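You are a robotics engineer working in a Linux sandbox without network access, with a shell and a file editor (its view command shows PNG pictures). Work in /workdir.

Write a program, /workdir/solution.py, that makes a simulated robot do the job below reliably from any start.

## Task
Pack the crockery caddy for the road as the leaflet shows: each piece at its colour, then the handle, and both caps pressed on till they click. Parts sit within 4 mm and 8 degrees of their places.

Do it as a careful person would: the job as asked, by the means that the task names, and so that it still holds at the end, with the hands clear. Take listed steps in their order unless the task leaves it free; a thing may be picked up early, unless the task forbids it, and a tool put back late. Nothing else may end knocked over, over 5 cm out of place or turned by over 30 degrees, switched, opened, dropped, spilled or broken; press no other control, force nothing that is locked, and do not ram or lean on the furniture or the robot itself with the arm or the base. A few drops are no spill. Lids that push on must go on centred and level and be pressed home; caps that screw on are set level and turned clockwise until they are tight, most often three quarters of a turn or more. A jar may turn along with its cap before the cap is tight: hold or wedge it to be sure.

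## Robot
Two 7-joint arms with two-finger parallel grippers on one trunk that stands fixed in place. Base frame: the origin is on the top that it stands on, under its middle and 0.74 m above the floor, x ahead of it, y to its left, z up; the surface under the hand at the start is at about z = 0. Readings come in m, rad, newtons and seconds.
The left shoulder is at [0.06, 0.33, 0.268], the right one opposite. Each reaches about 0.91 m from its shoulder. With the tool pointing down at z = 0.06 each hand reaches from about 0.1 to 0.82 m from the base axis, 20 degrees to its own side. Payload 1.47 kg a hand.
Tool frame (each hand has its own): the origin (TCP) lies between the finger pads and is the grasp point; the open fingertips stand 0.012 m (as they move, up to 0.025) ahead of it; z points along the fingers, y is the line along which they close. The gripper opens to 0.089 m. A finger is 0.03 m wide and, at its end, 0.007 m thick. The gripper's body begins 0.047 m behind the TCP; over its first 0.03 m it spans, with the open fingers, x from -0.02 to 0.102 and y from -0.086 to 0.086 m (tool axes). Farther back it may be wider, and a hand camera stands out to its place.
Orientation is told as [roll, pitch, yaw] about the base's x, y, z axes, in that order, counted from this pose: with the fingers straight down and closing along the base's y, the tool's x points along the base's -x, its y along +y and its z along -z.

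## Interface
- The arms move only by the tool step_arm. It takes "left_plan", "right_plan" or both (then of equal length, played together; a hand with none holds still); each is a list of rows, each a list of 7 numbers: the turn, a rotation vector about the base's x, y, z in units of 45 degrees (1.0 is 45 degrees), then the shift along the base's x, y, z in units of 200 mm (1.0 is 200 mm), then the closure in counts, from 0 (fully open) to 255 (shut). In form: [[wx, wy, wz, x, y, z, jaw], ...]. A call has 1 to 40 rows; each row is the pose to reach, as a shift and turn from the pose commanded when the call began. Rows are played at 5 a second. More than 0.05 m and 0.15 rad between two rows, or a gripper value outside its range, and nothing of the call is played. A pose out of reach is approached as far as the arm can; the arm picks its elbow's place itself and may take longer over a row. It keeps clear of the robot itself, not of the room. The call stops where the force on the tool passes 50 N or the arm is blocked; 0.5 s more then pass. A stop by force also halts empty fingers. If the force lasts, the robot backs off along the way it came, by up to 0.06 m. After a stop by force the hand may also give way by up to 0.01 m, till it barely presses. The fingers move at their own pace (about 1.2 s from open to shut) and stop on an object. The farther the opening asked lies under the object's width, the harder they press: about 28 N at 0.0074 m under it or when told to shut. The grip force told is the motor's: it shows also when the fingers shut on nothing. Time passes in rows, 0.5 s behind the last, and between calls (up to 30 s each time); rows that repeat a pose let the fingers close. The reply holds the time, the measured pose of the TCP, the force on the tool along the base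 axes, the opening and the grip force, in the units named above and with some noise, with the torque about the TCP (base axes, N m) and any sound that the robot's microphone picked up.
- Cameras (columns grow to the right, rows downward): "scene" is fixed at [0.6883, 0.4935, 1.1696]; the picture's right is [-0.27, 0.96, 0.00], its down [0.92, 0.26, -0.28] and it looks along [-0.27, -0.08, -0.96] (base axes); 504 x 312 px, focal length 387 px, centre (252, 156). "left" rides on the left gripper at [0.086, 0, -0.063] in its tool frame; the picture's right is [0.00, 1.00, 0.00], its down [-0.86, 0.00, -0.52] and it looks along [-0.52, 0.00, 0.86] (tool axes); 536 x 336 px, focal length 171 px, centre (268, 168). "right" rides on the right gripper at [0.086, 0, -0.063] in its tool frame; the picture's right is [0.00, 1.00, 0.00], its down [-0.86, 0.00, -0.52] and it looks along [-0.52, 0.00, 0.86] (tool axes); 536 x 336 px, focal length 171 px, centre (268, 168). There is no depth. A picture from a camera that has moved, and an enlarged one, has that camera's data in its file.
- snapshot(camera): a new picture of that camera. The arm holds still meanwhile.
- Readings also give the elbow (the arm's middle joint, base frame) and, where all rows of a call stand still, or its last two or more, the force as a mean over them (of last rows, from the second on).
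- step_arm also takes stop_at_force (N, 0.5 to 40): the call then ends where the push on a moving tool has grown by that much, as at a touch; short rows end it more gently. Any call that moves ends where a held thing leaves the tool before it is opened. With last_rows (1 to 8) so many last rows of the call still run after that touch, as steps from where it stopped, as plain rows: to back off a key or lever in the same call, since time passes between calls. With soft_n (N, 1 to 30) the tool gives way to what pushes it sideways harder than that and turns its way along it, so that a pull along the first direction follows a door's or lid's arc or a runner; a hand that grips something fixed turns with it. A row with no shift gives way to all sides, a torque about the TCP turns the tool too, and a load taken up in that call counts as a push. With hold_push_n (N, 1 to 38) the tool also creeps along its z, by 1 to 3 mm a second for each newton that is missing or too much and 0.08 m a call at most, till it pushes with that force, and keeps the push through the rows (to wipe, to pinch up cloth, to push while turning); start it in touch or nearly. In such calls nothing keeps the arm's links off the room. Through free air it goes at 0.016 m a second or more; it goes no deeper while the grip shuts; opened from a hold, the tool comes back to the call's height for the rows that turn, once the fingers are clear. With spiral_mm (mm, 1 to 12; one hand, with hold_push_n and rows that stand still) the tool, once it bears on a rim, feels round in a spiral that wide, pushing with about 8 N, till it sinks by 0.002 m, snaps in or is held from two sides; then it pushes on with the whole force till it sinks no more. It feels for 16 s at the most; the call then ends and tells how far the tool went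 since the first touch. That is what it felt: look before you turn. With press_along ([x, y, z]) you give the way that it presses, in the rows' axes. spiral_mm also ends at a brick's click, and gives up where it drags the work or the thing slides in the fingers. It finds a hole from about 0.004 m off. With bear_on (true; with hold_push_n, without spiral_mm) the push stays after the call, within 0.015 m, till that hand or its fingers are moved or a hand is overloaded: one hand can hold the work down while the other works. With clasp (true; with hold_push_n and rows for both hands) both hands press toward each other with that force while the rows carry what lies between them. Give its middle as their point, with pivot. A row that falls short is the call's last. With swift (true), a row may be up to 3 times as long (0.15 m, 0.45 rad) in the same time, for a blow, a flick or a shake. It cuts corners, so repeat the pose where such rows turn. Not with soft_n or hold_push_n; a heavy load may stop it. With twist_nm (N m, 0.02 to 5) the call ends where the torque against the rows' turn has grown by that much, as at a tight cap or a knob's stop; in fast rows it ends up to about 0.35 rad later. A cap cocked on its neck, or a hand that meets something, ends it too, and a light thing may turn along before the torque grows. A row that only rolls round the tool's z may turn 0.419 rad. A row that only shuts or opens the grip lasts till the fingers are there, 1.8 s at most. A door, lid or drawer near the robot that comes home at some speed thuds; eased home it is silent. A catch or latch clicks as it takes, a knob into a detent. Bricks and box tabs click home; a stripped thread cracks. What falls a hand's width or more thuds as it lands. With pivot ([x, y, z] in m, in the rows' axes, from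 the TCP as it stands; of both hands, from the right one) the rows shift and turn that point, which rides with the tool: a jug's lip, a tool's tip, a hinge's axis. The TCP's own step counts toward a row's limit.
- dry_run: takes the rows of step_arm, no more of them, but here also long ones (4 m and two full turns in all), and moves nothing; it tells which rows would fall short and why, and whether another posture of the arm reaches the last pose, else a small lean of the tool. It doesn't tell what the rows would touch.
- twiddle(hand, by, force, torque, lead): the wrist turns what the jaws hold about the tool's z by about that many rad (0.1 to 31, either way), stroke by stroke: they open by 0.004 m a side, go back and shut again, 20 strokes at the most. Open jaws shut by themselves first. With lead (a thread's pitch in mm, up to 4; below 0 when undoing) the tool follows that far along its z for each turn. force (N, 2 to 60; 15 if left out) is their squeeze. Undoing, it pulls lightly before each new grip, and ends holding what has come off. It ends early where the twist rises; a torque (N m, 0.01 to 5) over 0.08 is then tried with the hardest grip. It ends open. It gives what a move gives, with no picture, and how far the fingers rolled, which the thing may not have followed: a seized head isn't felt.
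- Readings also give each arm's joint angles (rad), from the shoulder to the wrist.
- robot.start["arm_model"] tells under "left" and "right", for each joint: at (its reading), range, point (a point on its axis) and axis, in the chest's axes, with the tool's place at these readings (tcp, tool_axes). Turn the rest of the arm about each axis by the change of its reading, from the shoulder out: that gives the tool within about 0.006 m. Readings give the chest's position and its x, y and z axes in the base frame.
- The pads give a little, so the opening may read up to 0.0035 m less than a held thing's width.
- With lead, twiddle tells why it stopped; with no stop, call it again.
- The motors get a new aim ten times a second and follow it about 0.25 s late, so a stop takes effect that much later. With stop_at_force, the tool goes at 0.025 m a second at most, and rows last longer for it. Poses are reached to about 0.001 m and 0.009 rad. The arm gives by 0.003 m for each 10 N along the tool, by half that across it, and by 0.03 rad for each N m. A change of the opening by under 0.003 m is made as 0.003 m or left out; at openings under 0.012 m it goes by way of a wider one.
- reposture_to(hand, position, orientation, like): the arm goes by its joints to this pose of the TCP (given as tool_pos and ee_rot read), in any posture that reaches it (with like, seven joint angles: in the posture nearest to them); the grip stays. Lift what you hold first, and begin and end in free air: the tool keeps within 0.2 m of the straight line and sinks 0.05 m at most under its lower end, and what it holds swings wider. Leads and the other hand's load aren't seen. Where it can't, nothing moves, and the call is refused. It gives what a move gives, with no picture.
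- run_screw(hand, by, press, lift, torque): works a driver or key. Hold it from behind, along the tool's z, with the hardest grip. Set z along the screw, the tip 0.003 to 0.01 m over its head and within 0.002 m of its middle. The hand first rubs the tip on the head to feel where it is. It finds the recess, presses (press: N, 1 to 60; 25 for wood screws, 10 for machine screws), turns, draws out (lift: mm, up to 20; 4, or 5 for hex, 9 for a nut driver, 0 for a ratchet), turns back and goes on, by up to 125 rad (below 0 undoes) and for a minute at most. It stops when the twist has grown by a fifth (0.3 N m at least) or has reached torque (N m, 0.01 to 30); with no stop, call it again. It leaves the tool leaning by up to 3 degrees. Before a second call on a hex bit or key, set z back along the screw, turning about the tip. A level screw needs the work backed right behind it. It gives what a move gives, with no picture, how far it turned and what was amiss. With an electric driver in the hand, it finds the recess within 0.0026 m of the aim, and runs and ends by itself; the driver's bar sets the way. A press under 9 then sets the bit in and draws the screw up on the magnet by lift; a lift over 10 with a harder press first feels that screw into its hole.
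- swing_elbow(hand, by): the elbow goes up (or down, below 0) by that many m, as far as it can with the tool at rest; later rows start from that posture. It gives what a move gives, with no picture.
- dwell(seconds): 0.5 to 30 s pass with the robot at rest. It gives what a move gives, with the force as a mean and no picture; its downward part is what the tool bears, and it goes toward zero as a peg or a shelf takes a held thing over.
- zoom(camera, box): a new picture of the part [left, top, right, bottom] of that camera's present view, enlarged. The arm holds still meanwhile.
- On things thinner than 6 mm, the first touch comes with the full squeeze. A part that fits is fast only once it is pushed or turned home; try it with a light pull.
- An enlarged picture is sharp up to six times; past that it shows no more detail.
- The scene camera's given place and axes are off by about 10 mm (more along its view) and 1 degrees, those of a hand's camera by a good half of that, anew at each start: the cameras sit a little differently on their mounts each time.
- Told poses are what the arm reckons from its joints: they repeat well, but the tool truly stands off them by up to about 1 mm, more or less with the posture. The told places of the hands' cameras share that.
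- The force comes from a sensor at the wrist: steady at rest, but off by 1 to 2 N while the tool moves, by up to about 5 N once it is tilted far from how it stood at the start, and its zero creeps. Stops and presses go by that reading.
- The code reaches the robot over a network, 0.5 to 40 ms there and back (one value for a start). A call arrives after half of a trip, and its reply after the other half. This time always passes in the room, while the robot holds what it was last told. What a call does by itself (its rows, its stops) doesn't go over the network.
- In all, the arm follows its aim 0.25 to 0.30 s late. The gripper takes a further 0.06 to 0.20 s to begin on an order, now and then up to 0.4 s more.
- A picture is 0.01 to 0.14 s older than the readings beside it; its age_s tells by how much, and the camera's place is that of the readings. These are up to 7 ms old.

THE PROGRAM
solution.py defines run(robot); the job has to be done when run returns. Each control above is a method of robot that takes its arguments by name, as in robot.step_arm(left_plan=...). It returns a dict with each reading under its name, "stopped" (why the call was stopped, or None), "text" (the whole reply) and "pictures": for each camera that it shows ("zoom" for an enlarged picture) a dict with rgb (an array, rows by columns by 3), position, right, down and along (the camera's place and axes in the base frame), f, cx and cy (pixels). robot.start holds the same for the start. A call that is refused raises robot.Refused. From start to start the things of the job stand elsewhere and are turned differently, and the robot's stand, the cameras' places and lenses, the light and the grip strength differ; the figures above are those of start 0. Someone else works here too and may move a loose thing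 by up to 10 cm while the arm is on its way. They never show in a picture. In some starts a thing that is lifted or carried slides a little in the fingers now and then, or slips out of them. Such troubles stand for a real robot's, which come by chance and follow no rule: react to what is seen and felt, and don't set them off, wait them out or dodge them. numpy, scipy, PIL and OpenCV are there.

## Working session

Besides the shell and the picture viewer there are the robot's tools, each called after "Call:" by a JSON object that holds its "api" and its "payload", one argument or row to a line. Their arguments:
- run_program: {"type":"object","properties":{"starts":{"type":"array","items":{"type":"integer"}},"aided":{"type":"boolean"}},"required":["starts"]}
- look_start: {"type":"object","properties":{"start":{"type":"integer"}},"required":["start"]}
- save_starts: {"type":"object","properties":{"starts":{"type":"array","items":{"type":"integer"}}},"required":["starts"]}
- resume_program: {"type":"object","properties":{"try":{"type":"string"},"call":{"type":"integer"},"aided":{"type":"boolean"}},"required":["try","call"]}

Start 0 reads:
clock: 0.0
left_tool_pos: [0.0681, 0.7304, 0.2876]
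left_ee_rot: [0.002, 0.002, 0.0]
left_ft_force: [0.0, 0.0, 0.0]
left_wrist_torque: [0.0, 0.0, 0.0]
left_width: 0.0888
left_gripper_force: 0.0
left_joint angles: [-1.497, -0.264, -0.047, 2.143, -0.014, 1.26, 1.604]
left_elbow: [0.0561, 0.3039, 0.5649]
right_tool_pos: [0.4621, 0.027, 0.3207]
right_ee_rot: [0.0, 0.0, 0.001]
right_ft_force: [0.0, 0.0, 0.0]
right_wrist_torque: [0.0, 0.0, 0.0]
right_width: 0.0888
right_gripper_force: 0.0
right_joint angles: [0.606, 0.208, 0.14, 1.522, -0.03, 1.415, -2.396]
right_elbow: [0.147, -0.261, 0.544]
chest position: [0.0, 0.0, 0.268]
chest axes: [[1.0, 0.0004, 0.0], [-0.0004, 1.0, 0.0], [0.0, 0.0, 1.0]]
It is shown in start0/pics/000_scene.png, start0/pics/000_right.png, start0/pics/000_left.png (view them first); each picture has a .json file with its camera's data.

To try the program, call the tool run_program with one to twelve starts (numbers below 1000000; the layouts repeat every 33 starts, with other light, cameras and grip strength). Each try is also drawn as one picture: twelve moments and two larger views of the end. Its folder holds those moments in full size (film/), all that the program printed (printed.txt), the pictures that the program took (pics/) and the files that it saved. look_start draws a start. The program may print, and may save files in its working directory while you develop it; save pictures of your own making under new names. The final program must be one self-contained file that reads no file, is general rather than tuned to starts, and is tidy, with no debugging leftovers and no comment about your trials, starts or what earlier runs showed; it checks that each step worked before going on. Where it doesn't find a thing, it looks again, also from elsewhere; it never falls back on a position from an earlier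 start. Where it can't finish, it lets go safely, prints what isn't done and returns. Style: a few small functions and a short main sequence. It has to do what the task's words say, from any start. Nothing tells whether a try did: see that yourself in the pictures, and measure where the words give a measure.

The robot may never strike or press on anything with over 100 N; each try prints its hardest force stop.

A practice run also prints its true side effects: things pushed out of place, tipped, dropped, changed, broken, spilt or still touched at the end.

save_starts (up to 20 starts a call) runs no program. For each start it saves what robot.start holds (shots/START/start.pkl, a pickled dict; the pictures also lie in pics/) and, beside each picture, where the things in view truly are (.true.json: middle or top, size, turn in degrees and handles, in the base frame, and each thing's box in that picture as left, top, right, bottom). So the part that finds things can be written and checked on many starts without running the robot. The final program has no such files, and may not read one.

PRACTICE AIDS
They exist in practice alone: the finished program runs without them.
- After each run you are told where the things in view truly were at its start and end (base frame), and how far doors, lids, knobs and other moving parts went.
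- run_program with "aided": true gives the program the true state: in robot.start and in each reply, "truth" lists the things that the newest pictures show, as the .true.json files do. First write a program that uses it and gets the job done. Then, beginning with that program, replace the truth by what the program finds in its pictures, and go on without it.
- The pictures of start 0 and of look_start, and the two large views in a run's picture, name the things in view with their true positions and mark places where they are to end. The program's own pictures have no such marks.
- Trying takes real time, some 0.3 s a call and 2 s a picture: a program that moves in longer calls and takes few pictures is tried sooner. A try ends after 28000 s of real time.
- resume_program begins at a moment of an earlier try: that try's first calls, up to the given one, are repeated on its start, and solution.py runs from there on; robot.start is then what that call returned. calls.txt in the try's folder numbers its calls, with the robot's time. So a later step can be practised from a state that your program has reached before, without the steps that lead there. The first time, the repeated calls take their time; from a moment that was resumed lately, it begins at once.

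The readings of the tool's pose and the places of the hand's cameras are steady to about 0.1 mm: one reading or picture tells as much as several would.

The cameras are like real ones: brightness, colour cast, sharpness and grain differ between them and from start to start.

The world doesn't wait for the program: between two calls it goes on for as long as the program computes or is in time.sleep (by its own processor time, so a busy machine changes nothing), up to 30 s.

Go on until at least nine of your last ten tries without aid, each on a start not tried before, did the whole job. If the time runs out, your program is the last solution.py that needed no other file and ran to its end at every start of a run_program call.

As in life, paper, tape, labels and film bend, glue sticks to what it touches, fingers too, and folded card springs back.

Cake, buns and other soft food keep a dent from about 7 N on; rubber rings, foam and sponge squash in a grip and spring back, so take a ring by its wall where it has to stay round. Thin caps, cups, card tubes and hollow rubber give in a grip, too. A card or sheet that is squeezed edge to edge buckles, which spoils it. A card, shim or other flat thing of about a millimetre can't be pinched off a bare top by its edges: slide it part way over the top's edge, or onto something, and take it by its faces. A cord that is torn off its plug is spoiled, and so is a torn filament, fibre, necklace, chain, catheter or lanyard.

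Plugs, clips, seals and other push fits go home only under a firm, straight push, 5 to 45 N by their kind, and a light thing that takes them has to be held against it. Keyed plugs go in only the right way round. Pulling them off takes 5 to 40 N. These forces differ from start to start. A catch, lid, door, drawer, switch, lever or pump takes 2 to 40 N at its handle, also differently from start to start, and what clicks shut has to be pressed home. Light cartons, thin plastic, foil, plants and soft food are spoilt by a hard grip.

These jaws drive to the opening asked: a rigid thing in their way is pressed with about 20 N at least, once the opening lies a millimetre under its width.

```bash
cd /workdir; ls -laR . | head -50; cat start0/pics/*.json
```

```text
.:
total 16
drwxr-xr-x  4 agent agent 4096 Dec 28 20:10 .
drwxr-xr-x 22 root  root  4096 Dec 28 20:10 ..
drwxr-xr-x  2 agent agent 4096 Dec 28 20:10 pics
drwxr-xr-x  3 agent agent 4096 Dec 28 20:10 start0

./pics:
total 8
drwxr-xr-x 2 agent agent 4096 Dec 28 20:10 .
drwxr-xr-x 4 agent agent 4096 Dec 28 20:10 ..

./start0:
total 12
drwxr-xr-x 3 agent agent 4096 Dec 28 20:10 .
drwxr-xr-x 4 agent agent 4096 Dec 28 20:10 ..
drwxr-xr-x 2 agent agent 4096 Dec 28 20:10 pics

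./start0/pics:
total 876
drwxr-xr-x 2 agent agent   4096 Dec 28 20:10 .
drwxr-xr-x 3 agent agent   4096 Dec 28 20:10 ..
-rw-r--r-- 1 agent agent    194 Jan  1  1970 000_left.json
-rw-r--r-- 1 agent agent 304729 Jan  1  1970 000_left.png
-rw-r--r-- 1 agent agent    196 Jan  1  1970 000_right.json
-rw-r--r-- 1 agent agent 278039 Jan  1  1970 000_right.png
-rw-r--r-- 1 agent agent    197 Jan  1  1970 000_scene.json
-rw-r--r-- 1 agent agent 288407 Jan  1  1970 000_scene.png
{"position": [-0.0187, 0.7306, 0.3505], "right": [0.0006, 1.0, 0.0026], "down": [0.8566, -0.0019, 0.516], "along": [0.516, 0.0019, -0.8566], "f": 170.9, "cx": 268.0, "cy": 168.0, "age_s": 0.049}{"position": [0.3764, 0.0267, 0.3841], "right": [-0.0002, 1.0, 0.0006], "down": [0.8555, -0.0001, 0.5177], "along": [0.5177, 0.0006, -0.8555], "f": 170.9, "cx": 268.0, "cy": 168.0, "age_s": 0.031}{"position": [0.6883, 0.4935, 1.1696], "right": [-0.2726, 0.9621, 0.0], "down": [0.9234, 0.2616, -0.281], "along": [-0.2703, -0.0766, -0.9597], "f": 386.6, "cx": 252.0, "cy": 156.0, "age_s": 0.029}
```

View /workdir/start0/pics/000_scene.png

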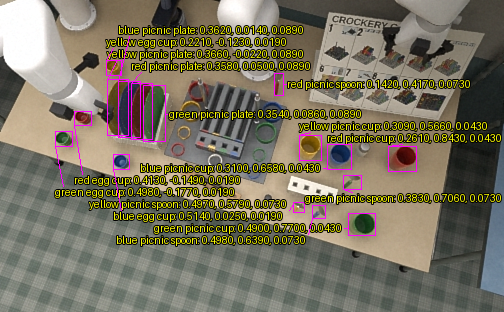

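View /workdir/start0/pics/000_right.png

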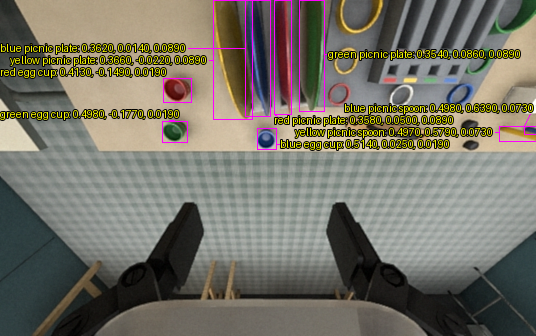

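View /workdir/start0/pics/000_left.png

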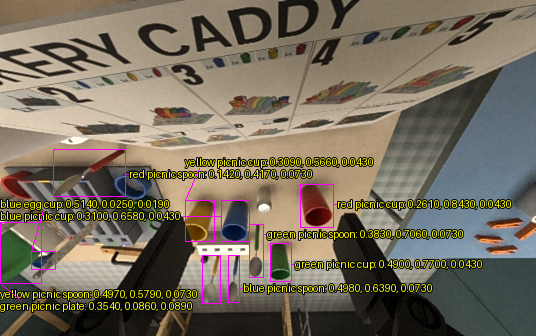

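Call:
{"api": "save_starts", "payload": {
  "starts": [0,1,2,3,4,5,6,7,8,9,10,11,12,13,14,15,16,17,18,19]
}}

```text
shots/0: start.pkl, pics/000_scene.true.json, pics/000_right.true.json, pics/000_left.true.json
shots/1: start.pkl, pics/000_scene.true.json, pics/000_right.true.json, pics/000_left.true.json
shots/2: start.pkl, pics/000_scene.true.json, pics/000_right.true.json, pics/000_left.true.json
shots/3: start.pkl, pics/000_scene.true.json, pics/000_right.true.json, pics/000_left.true.json
shots/4: start.pkl, pics/000_scene.true.json, pics/000_right.true.json, pics/000_left.true.json
shots/5: start.pkl, pics/000_scene.true.json, pics/000_right.true.json, pics/000_left.true.json
shots/6: start.pkl, pics/000_scene.true.json, pics/000_right.true.json, pics/000_left.true.json
shots/7: start.pkl, pics/000_scene.true.json, pics/000_right.true.json, pics/000_left.true.json
shots/8: start.pkl, pics/000_scene.true.json, pics/000_right.true.json, pics/000_left.true.json
shots/9: start.pkl, pics/000_scene.true.json, pics/000_right.true.json, pics/000_left.true.json
shots/10: start.pkl, pics/000_scene.true.json, pics/000_right.true.json, pics/000_left.true.json
shots/11: start.pkl, pics/000_scene.true.json, pics/000_right.true.json, pics/000_left.true.json
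shots/12: start.pkl, pics/000_scene.true.json, pics/000_right.true.json, pics/000_left.true.json
shots/13: start.pkl, pics/000_scene.true.json, pics/000_right.true.json, pics/000_left.true.json
shots/14: start.pkl, pics/000_scene.true.json, pics/000_right.true.json, pics/000_left.true.json
shots/15: start.pkl, pics/000_scene.true.json, pics/000_right.true.json, pics/000_left.true.json
shots/16: start.pkl, pics/000_scene.true.json, pics/000_right.true.json, pics/000_left.true.json
shots/17: start.pkl, pics/000_scene.true.json, pics/000_right.true.json, pics/000_left.true.json
shots/18: start.pkl, pics/000_scene.true.json, pics/000_right.true.json, pics/000_left.true.json
shots/19: start.pkl, pics/000_scene.true.json, pics/000_right.true.json, pics/000_left.true.json
```

```bash
cd /workdir; nproc; free -g; python3 -V; python3 -c "import cv2, scipy, numpy; print(cv2.__version__, scipy.__version__, numpy.__version__)"; pip list 2>/dev/null
```

```text
2
               total        used        free      shared  buff/cache   available
Mem:               3           0           3           0           0           3
Swap:              0           0           0
Python 3.13.15
4.12.0 1.16.1 2.3.5
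```

```bash
cd /workdir; ls -R shots/0; cat shots/0/pics/000_scene.true.json; echo; cat shots/0/pics/000_left.true.json; echo; python3 -c "
import pickle
s=pickle.load(open('shots/0/start.pkl','rb'))
for k,v in s.items():
    if k=='pictures':
        for c,p in v.items(): print(c,{a:(b.shape if a=='rgb' else b) for a,b in p.items()})
    else: print(k,':',v)
"
```

```text
shots/0:
pics
start.pkl

shots/0/pics:
000_left.json
000_left.png
000_left.true.json
000_right.json
000_right.png
000_right.true.json
000_scene.json
000_scene.png
000_scene.true.json
{"time_s": 0.0, "things": [{"name": "red picnic plate", "centre": [0.358, 0.05, 0.089], "size": [0.17, 0.17, 0.014], "yaw": 97.0, "tilt": 86, "foot_top_z": [0.003, 0.174], "box": [131, 83, 152, 139]}, {"name": "red picnic cup", "centre": [0.261, 0.843, 0.043], "size": [0.06, 0.058, 0.085], "yaw": -100.0, "tilt": 0, "foot_top_z": [0.0, 0.085], "box": [388, 146, 416, 171]}, {"name": "red egg cup", "centre": [0.413, -0.149, 0.019], "size": [0.042, 0.042, 0.038], "yaw": 158.0, "tilt": 0, "foot_top_z": [0.0, 0.038], "box": [74, 111, 91, 125]}, {"name": "red picnic spoon", "centre": [0.142, 0.417, 0.073], "size": [0.012, 0.032, 0.146], "yaw": 52.0, "tilt": 0, "foot_top_z": [0.0, 0.146], "box": [274, 73, 283, 95]}, {"name": "yellow picnic plate", "centre": [0.366, -0.022, 0.089], "size": [0.17, 0.17, 0.014], "yaw": 97.0, "tilt": 86, "foot_top_z": [0.003, 0.174], "box": [107, 79, 128, 135]}, {"name": "yellow picnic cup", "centre": [0.309, 0.566, 0.043], "size": [0.06, 0.058, 0.085], "yaw": 67.0, "tilt": 0, "foot_top_z": [0.0, 0.085], "box": [299, 135, 321, 160]}, {"name": "yellow egg cup", "centre": [0.221, -0.123, 0.019], "size": [0.042, 0.042, 0.038], "yaw": -94.0, "tilt": 0, "foot_top_z": [0.0, 0.038], "box": [106, 60, 121, 75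]}, {"name": "yellow picnic spoon", "centre": [0.497, 0.579, 0.073], "size": [0.012, 0.032, 0.146], "yaw": -15.0, "tilt": 0, "foot_top_z": [0.0, 0.146], "box": [293, 202, 304, 212]}, {"name": "green picnic plate", "centre": [0.354, 0.086, 0.089], "size": [0.17, 0.17, 0.014], "yaw": 97.0, "tilt": 86, "foot_top_z": [0.003, 0.174], "box": [143, 85, 165, 141]}, {"name": "green picnic cup", "centre": [0.49, 0.77, 0.043], "size": [0.06, 0.058, 0.085], "yaw": -142.0, "tilt": 0, "foot_top_z": [0.0, 0.085], "box": [348, 213, 375, 235]}, {"name": "green egg cup", "centre": [0.498, -0.177, 0.019], "size": [0.042, 0.042, 0.038], "yaw": 105.0, "tilt": 0, "foot_top_z": [0.0, 0.038], "box": [55, 131, 72, 146]}, {"name": "green picnic spoon", "centre": [0.383, 0.706, 0.073], "size": [0.012, 0.032, 0.146], "yaw": 178.0, "tilt": 0, "foot_top_z": [0.0, 0.146], "box": [343, 175, 361, 189]}, {"name": "blue picnic plate", "centre": [0.362, 0.014, 0.089], "size": [0.17, 0.17, 0.014], "yaw": 97.0, "tilt": 86, "foot_top_z": [0.003, 0.174], "box": [118, 81, 140, 137]}, {"name": "blue picnic cup", "centre": [0.31, 0.658, 0.043], "size": [0.06, 0.058, 0.085], "yaw": 166.0, "tilt": 0, "foot_top_z": [0.0, 0.085], "box": [327, 144, 351, 169]}, {"name": "blue egg cup", "centre": [0.514, 0.025, 0.019], "size": [0.042, 0.042, 0.038], "yaw": 123.0, "tilt": 0, "foot_top_z": [0.0, 0.038], "box": [113, 154, 129, 169]}, {"name": "blue picnic spoon", "centre": [0.498, 0.639, 0.073], "size": [0.012, 0.032, 0.146], "yaw": 133.0, "tilt": 0, "foot_top_z": [0.0, 0.146], "box": [312, 205, 325, 218]}]}
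{"time_s": 0.0, "things": [{"name": "red picnic plate", "centre": [0.358, 0.05, 0.089], "size": [0.17, 0.17, 0.014], "yaw": 97.0, "tilt": 86, "foot_top_z": [0.003, 0.174]}, {"name": "red picnic cup", "centre": [0.261, 0.843, 0.043], "size": [0.06, 0.058, 0.085], "yaw": -100.0, "tilt": 0, "foot_top_z": [0.0, 0.085], "box": [300, 184, 333, 227]}, {"name": "red egg cup", "centre": [0.413, -0.149, 0.019], "size": [0.042, 0.042, 0.038], "yaw": 158.0, "tilt": 0, "foot_top_z": [0.0, 0.038]}, {"name": "red picnic spoon", "centre": [0.142, 0.417, 0.073], "size": [0.012, 0.032, 0.146], "yaw": 52.0, "tilt": 0, "foot_top_z": [0.0, 0.146], "box": [53, 149, 125, 196]}, {"name": "yellow picnic plate", "centre": [0.366, -0.022, 0.089], "size": [0.17, 0.17, 0.014], "yaw": 97.0, "tilt": 86, "foot_top_z": [0.003, 0.174]}, {"name": "yellow picnic cup", "centre": [0.309, 0.566, 0.043], "size": [0.06, 0.058, 0.085], "yaw": 67.0, "tilt": 0, "foot_top_z": [0.0, 0.085], "box": [185, 200, 214, 241]}, {"name": "yellow egg cup", "centre": [0.221, -0.123, 0.019], "size": [0.042, 0.042, 0.038], "yaw": -94.0, "tilt": 0, "foot_top_z": [0.0, 0.038]}, {"name": "yellow picnic spoon", "centre": [0.497, 0.579, 0.073], "size": [0.012, 0.032, 0.146], "yaw": -15.0, "tilt": 0, "foot_top_z": [0.0, 0.146], "box": [202, 255, 220, 303]}, {"name": "green picnic plate", "centre": [0.354, 0.086, 0.089], "size": [0.17, 0.17, 0.014], "yaw": 97.0, "tilt": 86, "foot_top_z": [0.003, 0.174], "box": [0, 222, 41, 283]}, {"name": "green picnic cup", "centre": [0.49, 0.77, 0.043], "size": [0.06, 0.058, 0.085], "yaw": -142.0, "tilt": 0, "foot_top_z": [0.0, 0.085], "box": [270, 243, 291, 281]}, {"name": "green egg cup", "centre": [0.498, -0.177, 0.019], "size": [0.042, 0.042, 0.038], "yaw": 105.0, "tilt": 0, "foot_top_z": [0.0, 0.038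]}, {"name": "green picnic spoon", "centre": [0.383, 0.706, 0.073], "size": [0.012, 0.032, 0.146], "yaw": 178.0, "tilt": 0, "foot_top_z": [0.0, 0.146], "box": [249, 224, 263, 277]}, {"name": "blue picnic plate", "centre": [0.362, 0.014, 0.089], "size": [0.17, 0.17, 0.014], "yaw": 97.0, "tilt": 86, "foot_top_z": [0.003, 0.174]}, {"name": "blue picnic cup", "centre": [0.31, 0.658, 0.043], "size": [0.06, 0.058, 0.085], "yaw": 166.0, "tilt": 0, "foot_top_z": [0.0, 0.085], "box": [221, 200, 249, 241]}, {"name": "blue egg cup", "centre": [0.514, 0.025, 0.019], "size": [0.042, 0.042, 0.038], "yaw": 123.0, "tilt": 0, "foot_top_z": [0.0, 0.038], "box": [31, 251, 55, 269]}, {"name": "blue picnic spoon", "centre": [0.498, 0.639, 0.073], "size": [0.012, 0.032, 0.146], "yaw": 133.0, "tilt": 0, "foot_top_z": [0.0, 0.146], "box": [228, 255, 239, 302]}]}
stopped : None
text : clock: 0.0
left_tool_pos: [0.0681, 0.7304, 0.2876]
left_ee_rot: [0.002, 0.002, 0.0]
left_ft_force: [0.0, 0.0, 0.0]
left_wrist_torque: [0.0, 0.0, 0.0]
left_width: 0.0888
left_gripper_force: 0.0
left_joint angles: [-1.497, -0.264, -0.047, 2.143, -0.014, 1.26, 1.604]
left_elbow: [0.0561, 0.3039, 0.5649]
right_tool_pos: [0.4621, 0.027, 0.3207]
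right_ee_rot: [0.0, 0.0, 0.001]
right_ft_force: [0.0, 0.0, 0.0]
right_wrist_torque: [0.0, 0.0, 0.0]
right_width: 0.0888
right_gripper_force: 0.0
right_joint angles: [0.606, 0.208, 0.14, 1.522, -0.03, 1.415, -2.396]
right_elbow: [0.147, -0.261, 0.544]
chest position: [0.0, 0.0, 0.268]
chest axes: [[1.0, 0.0004, 0.0], [-0.0004, 1.0, 0.0], [0.0, 0.0, 1.0]]
clock : 0.0
left_tool_pos : [0.0681, 0.7304, 0.2876]
left_ee_rot : [0.002, 0.002, 0.0]
left_ft_force : [0.0, 0.0, 0.0]
left_wrist_torque : [0.0, 0.0, 0.0]
left_width : 0.0888
left_gripper_force : 0.0
left_joint angles : [-1.497, -0.264, -0.047, 2.143, -0.014, 1.26, 1.604]
left_elbow : [0.0561, 0.3039, 0.5649]
right_tool_pos : [0.4621, 0.027, 0.3207]
right_ee_rot : [0.0, 0.0, 0.001]
right_ft_force : [0.0, 0.0, 0.0]
right_wrist_torque : [0.0, 0.0, 0.0]
right_width : 0.0888
right_gripper_force : 0.0
right_joint angles : [0.606, 0.208, 0.14, 1.522, -0.03, 1.415, -2.396]
right_elbow : [0.147, -0.261, 0.544]
chest position : [0.0, 0.0, 0.268]
chest axes : [[1.0, 0.0004, 0.0], [-0.0004, 1.0, 0.0], [0.0, 0.0, 1.0]]
scene {'position': array([0.6883, 0.4935, 1.1696]), 'right': array([-0.2726,  0.9621,  0.    ]), 'down': array([ 0.9234,  0.2616, -0.281 ]), 'along': array([-0.2703, -0.0766, -0.9597]), 'f': 386.6, 'cx': 252.0, 'cy': 156.0, 'age_s': 0.029, 'rgb': (312, 504, 3)}
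right {'position': array([0.3764, 0.0267, 0.3841]), 'right': array([-2.e-04,  1.e+00,  6.e-04]), 'down': array([ 8.555e-01, -1.000e-04,  5.177e-01]), 'along': array([ 5.177e-01,  6.000e-04, -8.555e-01]), 'f': 170.9, 'cx': 268.0, 'cy': 168.0, 'age_s': 0.031, 'rgb': (336, 536, 3)}
left {'position': array([-0.0187,  0.7306,  0.3505]), 'right': array([6.0e-04, 1.0e+00, 2.6e-03]), 'down': array([ 0.8566, -0.0019,  0.516 ]), 'along': array([ 0.516 ,  0.0019, -0.8566]), 'f': 170.9, 'cx': 268.0, 'cy': 168.0, 'age_s': 0.049, 'rgb': (336, 536, 3)}
arm_model : {'left': {'at': [-1.49697, -0.26389, -0.04643, 2.14344, -0.01414, 1.25995, 1.60361], 'range': [[-3.05433, 3.05433], [-2.02458, 2.05949], [-3.05433, 3.05433], [-0.05236, 3.15905], [-3.05433, 3.05433], [-1.65806, 3.10669], [-3.05433, 3.05433]], 'point': [[0.06, 0.33, 0.0], [0.06, 0.33, 0.0], [0.0544, 0.2538, 0.2829], [0.0557, 0.3045, 0.2966], [0.0662, 0.6542, 0.2662], [0.0662, 0.6542, 0.2662], [0.0686, 0.7303, 0.1693]], 'axis': [[0.0, 0.0, -1.0], [-0.9973, 0.0738, 0.0], [0.0192, 0.2601, -0.9654], [-0.9995, 0.0289, -0.0121], [-0.0312, -0.9521, 0.3042], [-0.9995, 0.0332, 0.0013], [0.0012, -0.0017, 1.0]], 'slides': [False, False, False, False, False, False, False], 'tcp': [0.0684, 0.7305, 0.0195], 'tool_axes': [[-1.0, 0.0004, 0.0012], [0.0004, 1.0, 0.0017], [-0.0012, 0.0017, -1.0]]}, 'right': {'at': [0.60511, 0.20717, 0.1391, 1.5214, -0.02932, 1.41476, -2.39634], 'range': [[-3.05433, 3.05433], [-2.02458, 2.05949], [-3.05433, 3.05433], [-0.05236, 3.15905], [-3.05433, 3.05433], [-1.65806, 3.10669], [-3.05433, 3.05433]], 'point': [[0.06, -0.33, 0.0], [0.06, -0.33, 0.0], [0.1095, -0.2957, 0.2868], [0.1473, -0.2608, 0.2761], [0.4061, -0.0247, 0.2995], [0.4061, -0.0247, 0.2995], [0.462, 0.0269, 0.2025]], 'axis': [[0.0, 0.0, 1.0], [-0.5689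, 0.8224, 0.0], [0.1691, 0.117, 0.9786], [-0.675, 0.7373, 0.0285], [0.7257, 0.6703, -0.1551], [-0.6786, 0.7345, -0.0005], [0.0005, -0.0001, -1.0]], 'slides': [False, False, False, False, False, False, False], 'tcp': [0.4621, 0.0269, 0.0527], 'tool_axes': [[-1.0, -0.0006, -0.0005], [-0.0006, 1.0, -0.0001], [0.0005, -0.0001, -1.0]]}}
```

```bash
cd /workdir; mkdir -p v; python3 -c "
import pickle,cv2,numpy as np
for n in range(0,20,4):
    ims=[]
    for k in range(n,n+4):
        s=pickle.load(open(f'shots/{k}/start.pkl','rb'))
        ims.append(cv2.resize(s['pictures']['scene']['rgb'][...,::-1],None,fx=2,fy=2,interpolation=cv2.INTER_CUBIC))
    cv2.imwrite(f'v/sc{n}.png',np.vstack([np.hstack(ims[:2]),np.hstack(ims[2:])]))
for k in range(20):
    s=pickle.load(open(f'shots/{k}/start.pkl','rb'))
    p=s['pictures']['scene']
    print(k,p['position'],p['along'],p['f'],s['left_tool_pos'],s['left_ee_rot'],s['right_tool_pos'],s['right_ee_rot'],s['chest position'], s['pictures']['left']['f'], s['pictures']['right']['f'])
"
```

```text
0 [0.6883 0.4935 1.1696] [-0.2703 -0.0766 -0.9597] 386.6 [0.0681, 0.7304, 0.2876] [0.002, 0.002, 0.0] [0.4621, 0.027, 0.3207] [0.0, 0.0, 0.001] [0.0, 0.0, 0.268] 170.9 170.9
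1 [0.6432 0.5993 1.1324] [-0.3106 -0.1965 -0.93  ] 354.5 [0.3281, 0.5035, 0.3623] [0.0, 0.0, 0.003] [0.3877, 0.0544, 0.3492] [0.0, 0.0, 0.0] [0.0001, -0.0001, 0.2679] 170.9 170.9
2 [0.6844 0.3355 1.127 ] [-0.3613 -0.0032 -0.9325] 412.7 [0.0685, 0.7305, 0.2967] [-0.002, 0.0, -0.002] [0.4557, 0.0803, 0.2969] [0.0, 0.0, 0.002] [0.0001, 0.0001, 0.2678] 170.9 170.9
3 [ 1.1159 -0.4793  0.9486] [-0.5615  0.5486 -0.6194] 421.8 [0.068, 0.7304, 0.3155] [0.0, 0.0, 0.002] [0.4624, 0.0049, 0.2806] [0.0, 0.0, 0.0] [0.0001, -0.0002, 0.2679] 170.9 170.9
4 [1.0259 1.0743 1.1521] [-0.5126 -0.4904 -0.7048] 428.6 [0.0684, 0.7305, 0.3617] [0.0, 0.0, 0.0] [0.5495, -0.3306, 0.216] [-0.002, -0.002, 0.0] [-0.0002, 0.0002, 0.2677] 170.9 170.9
5 [0.9021 0.8765 0.716 ] [-0.6086 -0.4693 -0.6398] 300.7 [0.3737, 0.5204, 0.3031] [0.0, 0.0, 0.0] [0.3891, 0.0442, 0.31] [0.0, 0.0, 0.0] [0.0002, 0.0, 0.2681] 170.9 170.9
6 [ 0.9362 -0.4563  1.1614] [-0.4387  0.5165 -0.7354] 373.6 [0.068, 0.7301, 0.3582] [-0.002, 0.0, 0.002] [0.388, 0.0526, 0.3365] [0.0, 0.0, 0.002] [-0.0, -0.0, 0.2681] 170.9 170.9
7 [0.6143 0.4809 1.1419] [-0.2851 -0.0979 -0.9535] 387.6 [0.0839, 0.7299, 0.3624] [0.0, 0.0, 0.0] [0.5409, -0.0031, 0.2559] [0.0, 0.0, -0.002] [0.0001, -0.0001, 0.2678] 170.9 170.9
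8 [0.5935 0.5015 1.1547] [-0.2405 -0.1221 -0.9629] 409.9 [0.0683, 0.7304, 0.3085] [0.0, 0.0, 0.0] [0.3865, 0.0678, 0.3111] [0.002, -0.003, 0.0] [0.0, -0.0001, 0.2681] 170.9 170.9
9 [ 0.8607 -0.1803  0.8368] [-0.5313  0.4049 -0.7441] 325.2 [0.369, 0.5238, 0.3378] [0.0, 0.0, 0.002] [0.4585, 0.0648, 0.2567] [-0.002, 0.0, 0.0] [0.0, 0.0001, 0.268] 170.9 170.9
10 [0.5782 0.582  1.1317] [-0.275  -0.2333 -0.9327] 326.5 [0.0937, 0.7291, 0.2821] [0.0, 0.0, -0.002] [0.4614, 0.0406, 0.3453] [0.002, -0.002, -0.002] [0.0002, -0.0001, 0.2681] 170.9 170.9
11 [0.6557 0.5071 1.1438] [-0.3446 -0.1389 -0.9284] 370.9 [0.3411, 0.506, 0.2898] [-0.002, 0.0, 0.0] [0.4571, 0.0725, 0.265] [0.0, 0.0, 0.0] [-0.0001, 0.0, 0.2681] 170.9 170.9
12 [0.5898 0.5435 1.1016] [-0.2966 -0.1596 -0.9416] 339.2 [0.3789, 0.5167, 0.2958] [0.0, 0.0, 0.0] [0.4985, 0.0126, 0.2679] [0.0, 0.0, 0.0] [-0.0001, -0.0001, 0.2682] 170.9 170.9
13 [0.6647 0.4729 1.0656] [-0.3828 -0.1003 -0.9184] 360.0 [0.0687, 0.7304, 0.3131] [0.001, 0.0, 0.0] [0.4619, 0.0305, 0.3187] [0.0, 0.0, 0.0] [0.0001, 0.0, 0.2679] 170.9 170.9
14 [0.6181 0.5114 1.148 ] [-0.3113 -0.0975 -0.9453] 403.7 [0.0679, 0.7309, 0.3629] [0.002, 0.0, 0.0] [0.4623, 0.0273, 0.3047] [0.0, 0.0, 0.0] [0.0001, -0.0001, 0.268] 170.9 170.9
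15 [0.85   0.8258 0.8898] [-0.5223 -0.3954 -0.7555] 315.4 [0.3722, 0.4962, 0.3457] [0.0, 0.0, 0.002] [0.4626, 0.0054, 0.3033] [0.0, 0.0, 0.0] [0.0002, -0.0, 0.268] 170.9 170.9
16 [ 1.0145 -0.2054  0.6871] [-0.6691  0.4417 -0.5976] 403.9 [0.3935, 0.368, 0.3333] [0.002, -0.001, 0.002] [0.4619, 0.0295, 0.3182] [0.0, 0.0, 0.0] [-0.0001, -0.0, 0.2682] 170.9 170.9
17 [0.6594 0.2605 1.179 ] [-0.3281  0.0605 -0.9427] 411.2 [0.0947, 0.7287, 0.3167] [-0.002, 0.0, 0.0] [0.4622, -0.0208, 0.3553] [0.0, 0.0, 0.0] [0.0001, -0.0001, 0.2681] 170.9 170.9
18 [0.6571 0.5811 1.1323] [-0.2967 -0.1764 -0.9385] 346.1 [0.0933, 0.7289, 0.342] [0.0, 0.0, 0.0] [0.462, 0.026, 0.2869] [0.0, -0.003, 0.0] [0.0001, -0.0, 0.268] 170.9 170.9
19 [0.6064 0.4808 1.1231] [-0.2874 -0.1102 -0.9515] 380.8 [0.0683, 0.7304, 0.3553] [0.0, 0.0, 0.0] [0.3893, 0.0333, 0.275] [0.002, 0.003, 0.0] [0.0, 0.0, 0.268] 170.9 170.9
```

View /workdir/v/sc0.png

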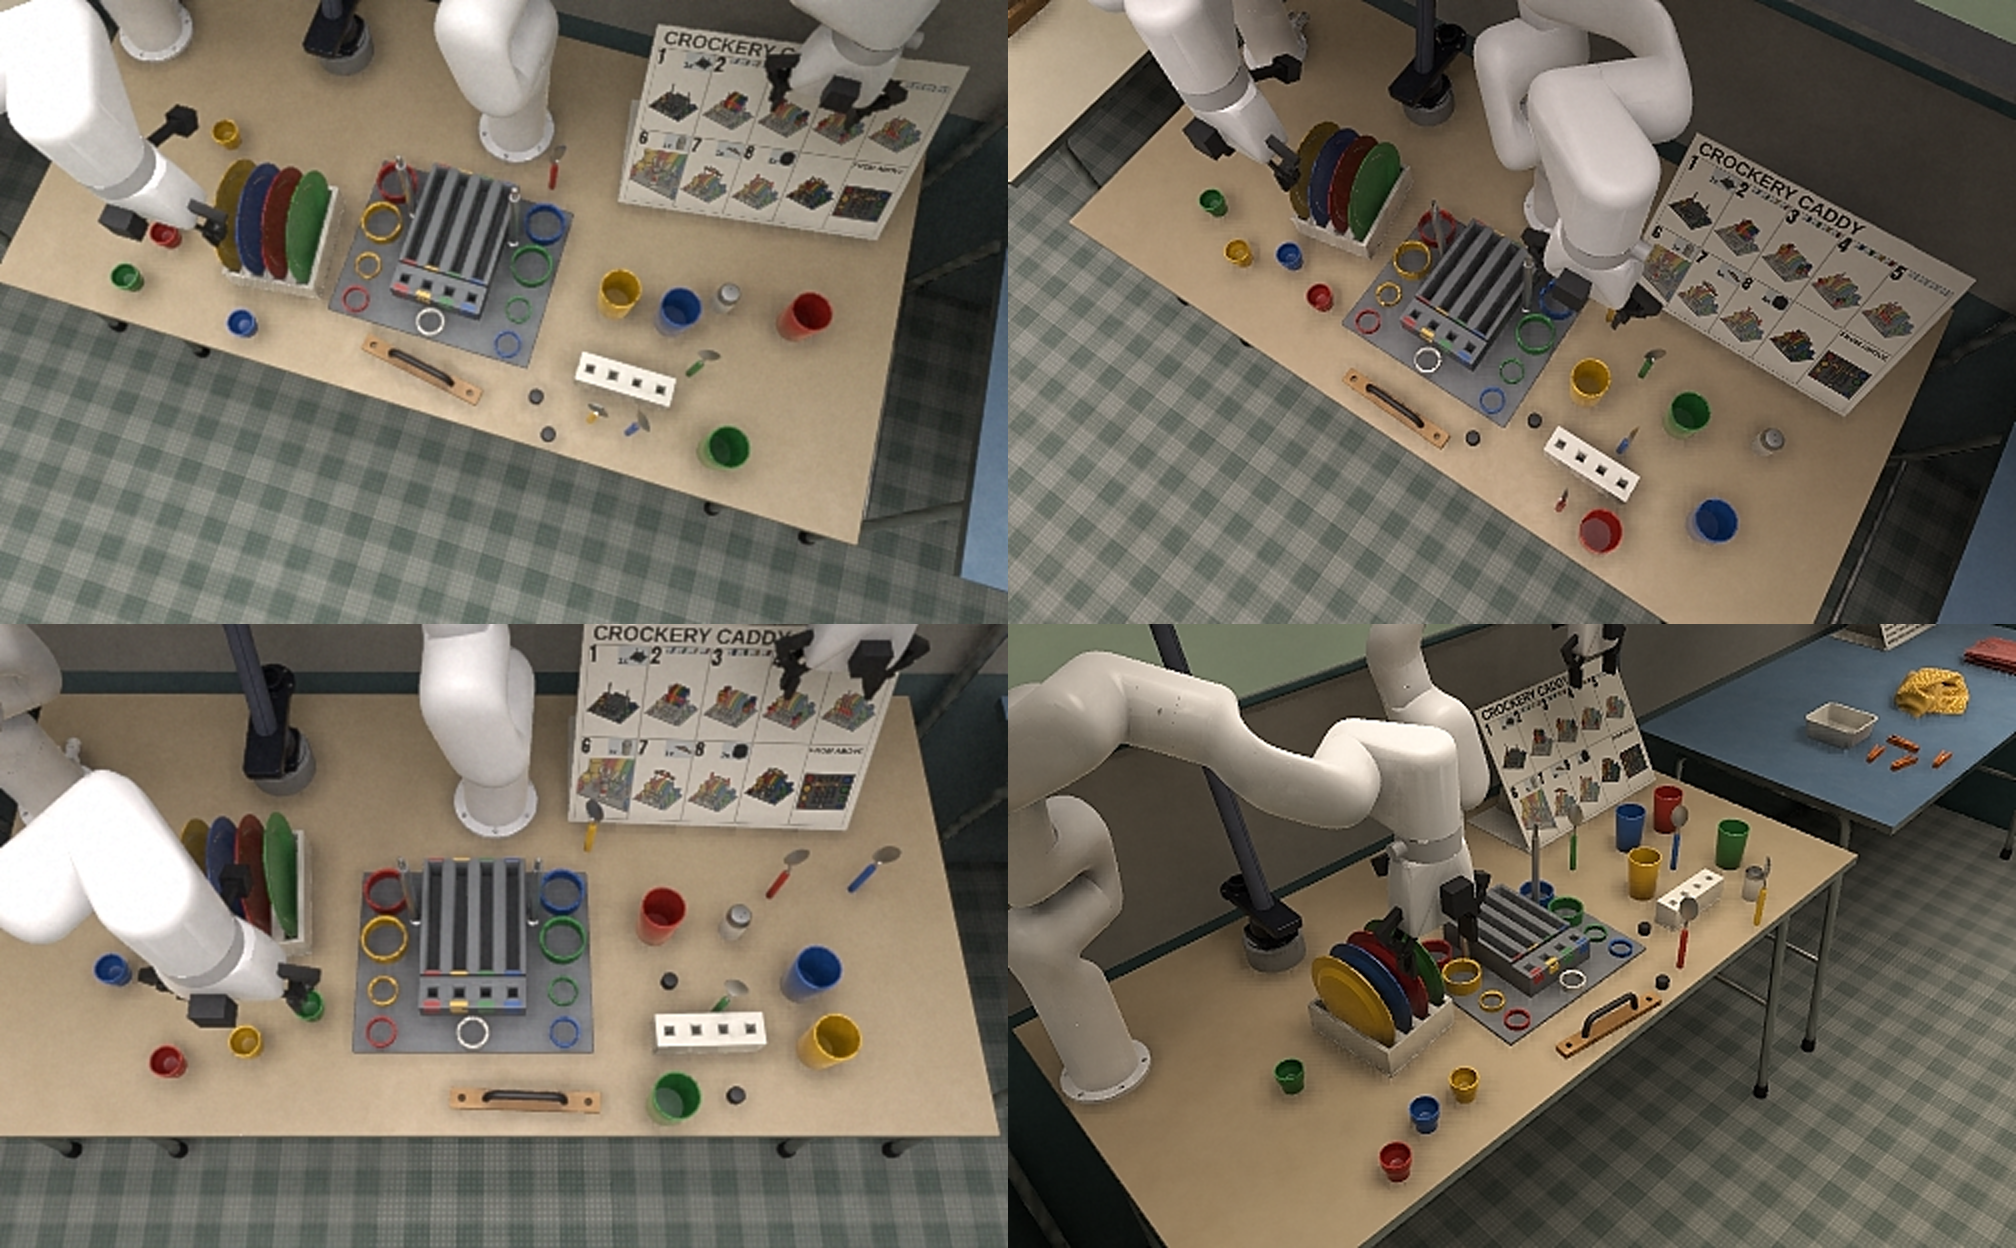

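```bash
cd /workdir; cat > solution.py <<'E'
import numpy as np, cv2, pickle
def run(robot):
    print([a for a in dir(robot) if not a.startswith('_')])
    print(robot.start.get('truth'))
    boxes=[[280,0,490,130],[284,10,368,62],[340,10,424,62],[390,10,474,62],[284,55,368,107],[340,55,424,107],[380,55,464,107],[170,105,310,225],[170,115,254,167],[220,115,304,167],[170,165,254,217],[220,165,304,217],[220,210,304,262],[320,130,404,182],[320,200,404,252],[80,80,180,180]]
    for b in boxes:
        r=robot.zoom(camera='scene',box=b)
        p=r['pictures']['zoom']
        print(b,p['rgb'].shape,p['f'],p['cx'],p['cy'],r['clock'] if 'clock' in r else None, list(r.keys()))
    print(r['text'])
E
```

```text
(no output)
```

Call:
{"api": "run_program", "payload": {
  "starts": [2],
  "aided": true
}}

```text
start 2: the program ran to its end; ended at 0 s after 16 calls; force stops 0; side effects: none; picture: runs/002_start2/film.png
truly, at the start (base frame, m): red picnic plate middle [0.226, 0.003, 0.089], turned 96.0 degrees; red picnic cup middle [0.268, 0.558, 0.043], turned 92.0 degrees; red egg cup middle [0.468, -0.103, 0.019], turned -129.0 degrees; red picnic spoon middle [0.214, 0.732, 0.073], turned -178.0 degrees; yellow picnic plate middle [0.233, -0.068, 0.089], turned 96.0 degrees; yellow picnic cup middle [0.446, 0.768, 0.043], turned 41.0 degrees; yellow egg cup middle [0.441, -0.002, 0.019], turned -68.0 degrees; yellow picnic spoon middle [0.139, 0.468, 0.073], turned -42.0 degrees; green picnic plate middle [0.223, 0.039, 0.089], turned 96.0 degrees; green picnic cup middle [0.521, 0.557, 0.043], turned 43.0 degrees; green egg cup middle [0.39, 0.077, 0.019], turned 103.0 degrees; green picnic spoon middle [0.396, 0.632, 0.073], turned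 147.0 degrees; blue picnic plate middle [0.23, -0.033, 0.089], turned 96.0 degrees; blue picnic cup middle [0.353, 0.757, 0.043], turned -172.0 degrees; blue egg cup middle [0.339, -0.198, 0.019], turned -15.0 degrees; blue picnic spoon middle [0.204, 0.854, 0.073], turned -14.0 degrees
truly, at the end (base frame, m): red picnic plate middle [0.226, 0.003, 0.089], turned 96.0 degrees; red picnic cup middle [0.268, 0.558, 0.043], turned 92.0 degrees; red egg cup middle [0.468, -0.103, 0.019], turned -129.0 degrees; red picnic spoon middle [0.214, 0.732, 0.073], turned -178.0 degrees; yellow picnic plate middle [0.233, -0.068, 0.089], turned 96.0 degrees; yellow picnic cup middle [0.446, 0.768, 0.043], turned 41.0 degrees; yellow egg cup middle [0.441, -0.002, 0.019], turned -68.0 degrees; yellow picnic spoon middle [0.139, 0.468, 0.073], turned -42.0 degrees; green picnic plate middle [0.223, 0.039, 0.089], turned 96.0 degrees; green picnic cup middle [0.521, 0.557, 0.043], turned 43.0 degrees; green egg cup middle [0.39, 0.077, 0.019], turned 103.0 degrees; green picnic spoon middle [0.396, 0.632, 0.073], turned 147.0 degrees; blue picnic plate middle [0.23, -0.033, 0.089], turned 96.0 degrees; blue picnic cup middle [0.353, 0.757, 0.043], turned -172.0 degrees; blue egg cup middle [0.339, -0.198, 0.019], turned -15.0 degrees; blue picnic spoon middle [0.204, 0.854, 0.073], turned -14.0 degrees
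012, 0.032, 0.146], 'yaw': -14.0, 'tilt': 0, 'foot_top_z': [0.0, 0.146]}]
[280, 0, 490, 130] (312, 504, 3) 990.5 -67.2 374.4 None ['stopped', 'text', '2.40 times; it has an f, cx and cy of its own', 'truth', 'pictures']
[284, 10, 368, 62] (312, 504, 3) 2476.2 -192.0 876.0 None ['stopped', 'text', '6.00 times; it has an f, cx and cy of its own', 'truth', 'pictures']
[340, 10, 424, 62] (312, 504, 3) 2476.2 -528.0 876.0 None ['stopped', 'text', '6.00 times; it has an f, cx and cy of its own', 'truth', 'pictures']
[390, 10, 474, 62] (312, 504, 3) 2476.2 -828.0 876.0 None ['stopped', 'text', '6.00 times; it has an f, cx and cy of its own', 'truth', 'pictures']
[284, 55, 368, 107] (312, 504, 3) 2476.2 -192.0 606.0 None ['stopped', 'text', '6.00 times; it has an f, cx and cy of its own', 'truth', 'pictures']
[340, 55, 424, 107] (312, 504, 3) 2476.2 -528.0 606.0 None ['stopped', 'text', '6.00 times; it has an f, cx and cy of its own', 'truth', 'pictures']
[380, 55, 464, 107] (312, 504, 3) 2476.2 -768.0 606.0 None ['stopped', 'text', '6.00 times; it has an f, cx and cy of its own', 'truth', 'pictures']
[170, 105, 310, 225] (312, 504, 3) 1073.0 283.2 132.6 None ['stopped', 'text', '2.60 times; it has an f, cx and cy of its own', 'truth', 'pictures']
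[170, 115, 254, 167] (312, 504, 3) 2476.2 492.0 246.0 None ['stopped', 'text', '6.00 times; it has an f, cx and cy of its own', 'truth', 'pictures']
[220, 115, 304, 167] (312, 504, 3) 2476.2 192.0 246.0 None ['stopped', 'text', '6.00 times; it has an f, cx and cy of its own', 'truth', 'pictures']
[170, 165, 254, 217] (312, 504, 3) 2476.2 492.0 -54.0 None ['stopped', 'text', '6.00 times; it has an f, cx and cy of its own', 'truth', 'pictures']
[220, 165, 304, 217] (312, 504, 3) 2476.2 192.0 -54.0 None ['stopped', 'text', '6.00 times; it has an f, cx and cy of its own', 'truth', 'pictures']
[220, 210, 304, 262] (312, 504, 3) 2476.2 192.0 -324.0 None ['stopped', 'text', '6.00 times; it has an f, cx and cy of its own', 'truth', 'pictures']
[320, 130, 404, 182] (312, 504, 3) 2476.2 -408.0 156.0 None ['stopped', 'text', '6.00 times; it has an f, cx and cy of its own', 'truth', 'pictures']
[320, 200, 404, 252] (312, 504, 3) 2476.2 -408.0 -264.0 None ['stopped', 'text', '6.00 times; it has an f, cx and cy of its own', 'truth', 'pictures']
[80, 80, 180, 180] (312, 504, 3) 1287.6 632.6 237.1 None ['stopped', 'text', '3.12 times; it has an f, cx and cy of its own', 'truth', 'pictures']
3.12 times; it has an f, cx and cy of its own
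```

```bash
cd /workdir; ls -R runs/002_start2; cat runs/002_start2/printed.txt | head -3 | cut -c1-600; python3 -c "
import cv2,numpy as np,glob
f=sorted(glob.glob('runs/002_start2/pics/*zoom*.png'))
print(f)
I=[cv2.resize(cv2.imread(x),None,fx=2,fy=2,interpolation=cv2.INTER_CUBIC) for x in f]
cv2.imwrite('v/a.png',np.vstack([np.hstack(I[1:3]),np.hstack(I[3:5])]))
cv2.imwrite('v/b.png',np.vstack([np.hstack(I[5:7]),np.hstack([I[0],I[7]])]))
cv2.imwrite('v/c.png',np.vstack([np.hstack(I[8:10]),np.hstack(I[10:12])]))
cv2.imwrite('v/d.png',np.vstack([np.hstack(I[12:14]),np.hstack(I[14:16])]))
"
```

```text
runs/002_start2:
calls.txt
film
film.png
pics
printed.txt
solution.py

runs/002_start2/film:
00_0s.png
01_0s.png
02_0s.png
03_0s.png
04_0s.png
05_0s.png
06_0s.png
07_0s.png
08_0s.png
09_0s.png
10_0s.png
11_0s.png

runs/002_start2/pics:
000_left.json
000_left.png
000_right.json
000_right.png
000_scene.json
000_scene.png
001_zoom.json
001_zoom.png
002_zoom.json
002_zoom.png
003_zoom.json
003_zoom.png
004_zoom.json
004_zoom.png
005_zoom.json
005_zoom.png
006_zoom.json
006_zoom.png
007_zoom.json
007_zoom.png
008_zoom.json
008_zoom.png
009_zoom.json
009_zoom.png
010_zoom.json
010_zoom.png
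011_zoom.json
011_zoom.png
012_zoom.json
012_zoom.png
013_zoom.json
013_zoom.png
014_zoom.json
014_zoom.png
015_zoom.json
015_zoom.png
016_zoom.json
016_zoom.png
['Refused', 'start']
[{'name': 'red picnic plate', 'centre': [0.226, 0.003, 0.089], 'size': [0.17, 0.17, 0.014], 'yaw': 96.0, 'tilt': 86, 'foot_top_z': [0.003, 0.174]}, {'name': 'red picnic cup', 'centre': [0.268, 0.558, 0.043], 'size': [0.06, 0.058, 0.085], 'yaw': 92.0, 'tilt': 0, 'foot_top_z': [0.0, 0.085]}, {'name': 'red egg cup', 'centre': [0.468, -0.103, 0.019], 'size': [0.042, 0.042, 0.038], 'yaw': -129.0, 'tilt': 0, 'foot_top_z': [0.0, 0.038]}, {'name': 'red picnic spoon', 'centre': [0.214, 0.732, 0.073], 'size': [0.012, 0.032, 0.146], 'yaw': -178.0, 'tilt': 0, 'foot_top_z': [0.0, 0.146]}, {'name': 'yellow 
[280, 0, 490, 130] (312, 504, 3) 990.5 -67.2 374.4 None ['stopped', 'text', '2.40 times; it has an f, cx and cy of its own', 'truth', 'pictures']
['runs/002_start2/pics/001_zoom.png', 'runs/002_start2/pics/002_zoom.png', 'runs/002_start2/pics/003_zoom.png', 'runs/002_start2/pics/004_zoom.png', 'runs/002_start2/pics/005_zoom.png', 'runs/002_start2/pics/006_zoom.png', 'runs/002_start2/pics/007_zoom.png', 'runs/002_start2/pics/008_zoom.png', 'runs/002_start2/pics/009_zoom.png', 'runs/002_start2/pics/010_zoom.png', 'runs/002_start2/pics/011_zoom.png', 'runs/002_start2/pics/012_zoom.png', 'runs/002_start2/pics/013_zoom.png', 'runs/002_start2/pics/014_zoom.png', 'runs/002_start2/pics/015_zoom.png', 'runs/002_start2/pics/016_zoom.png']
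```

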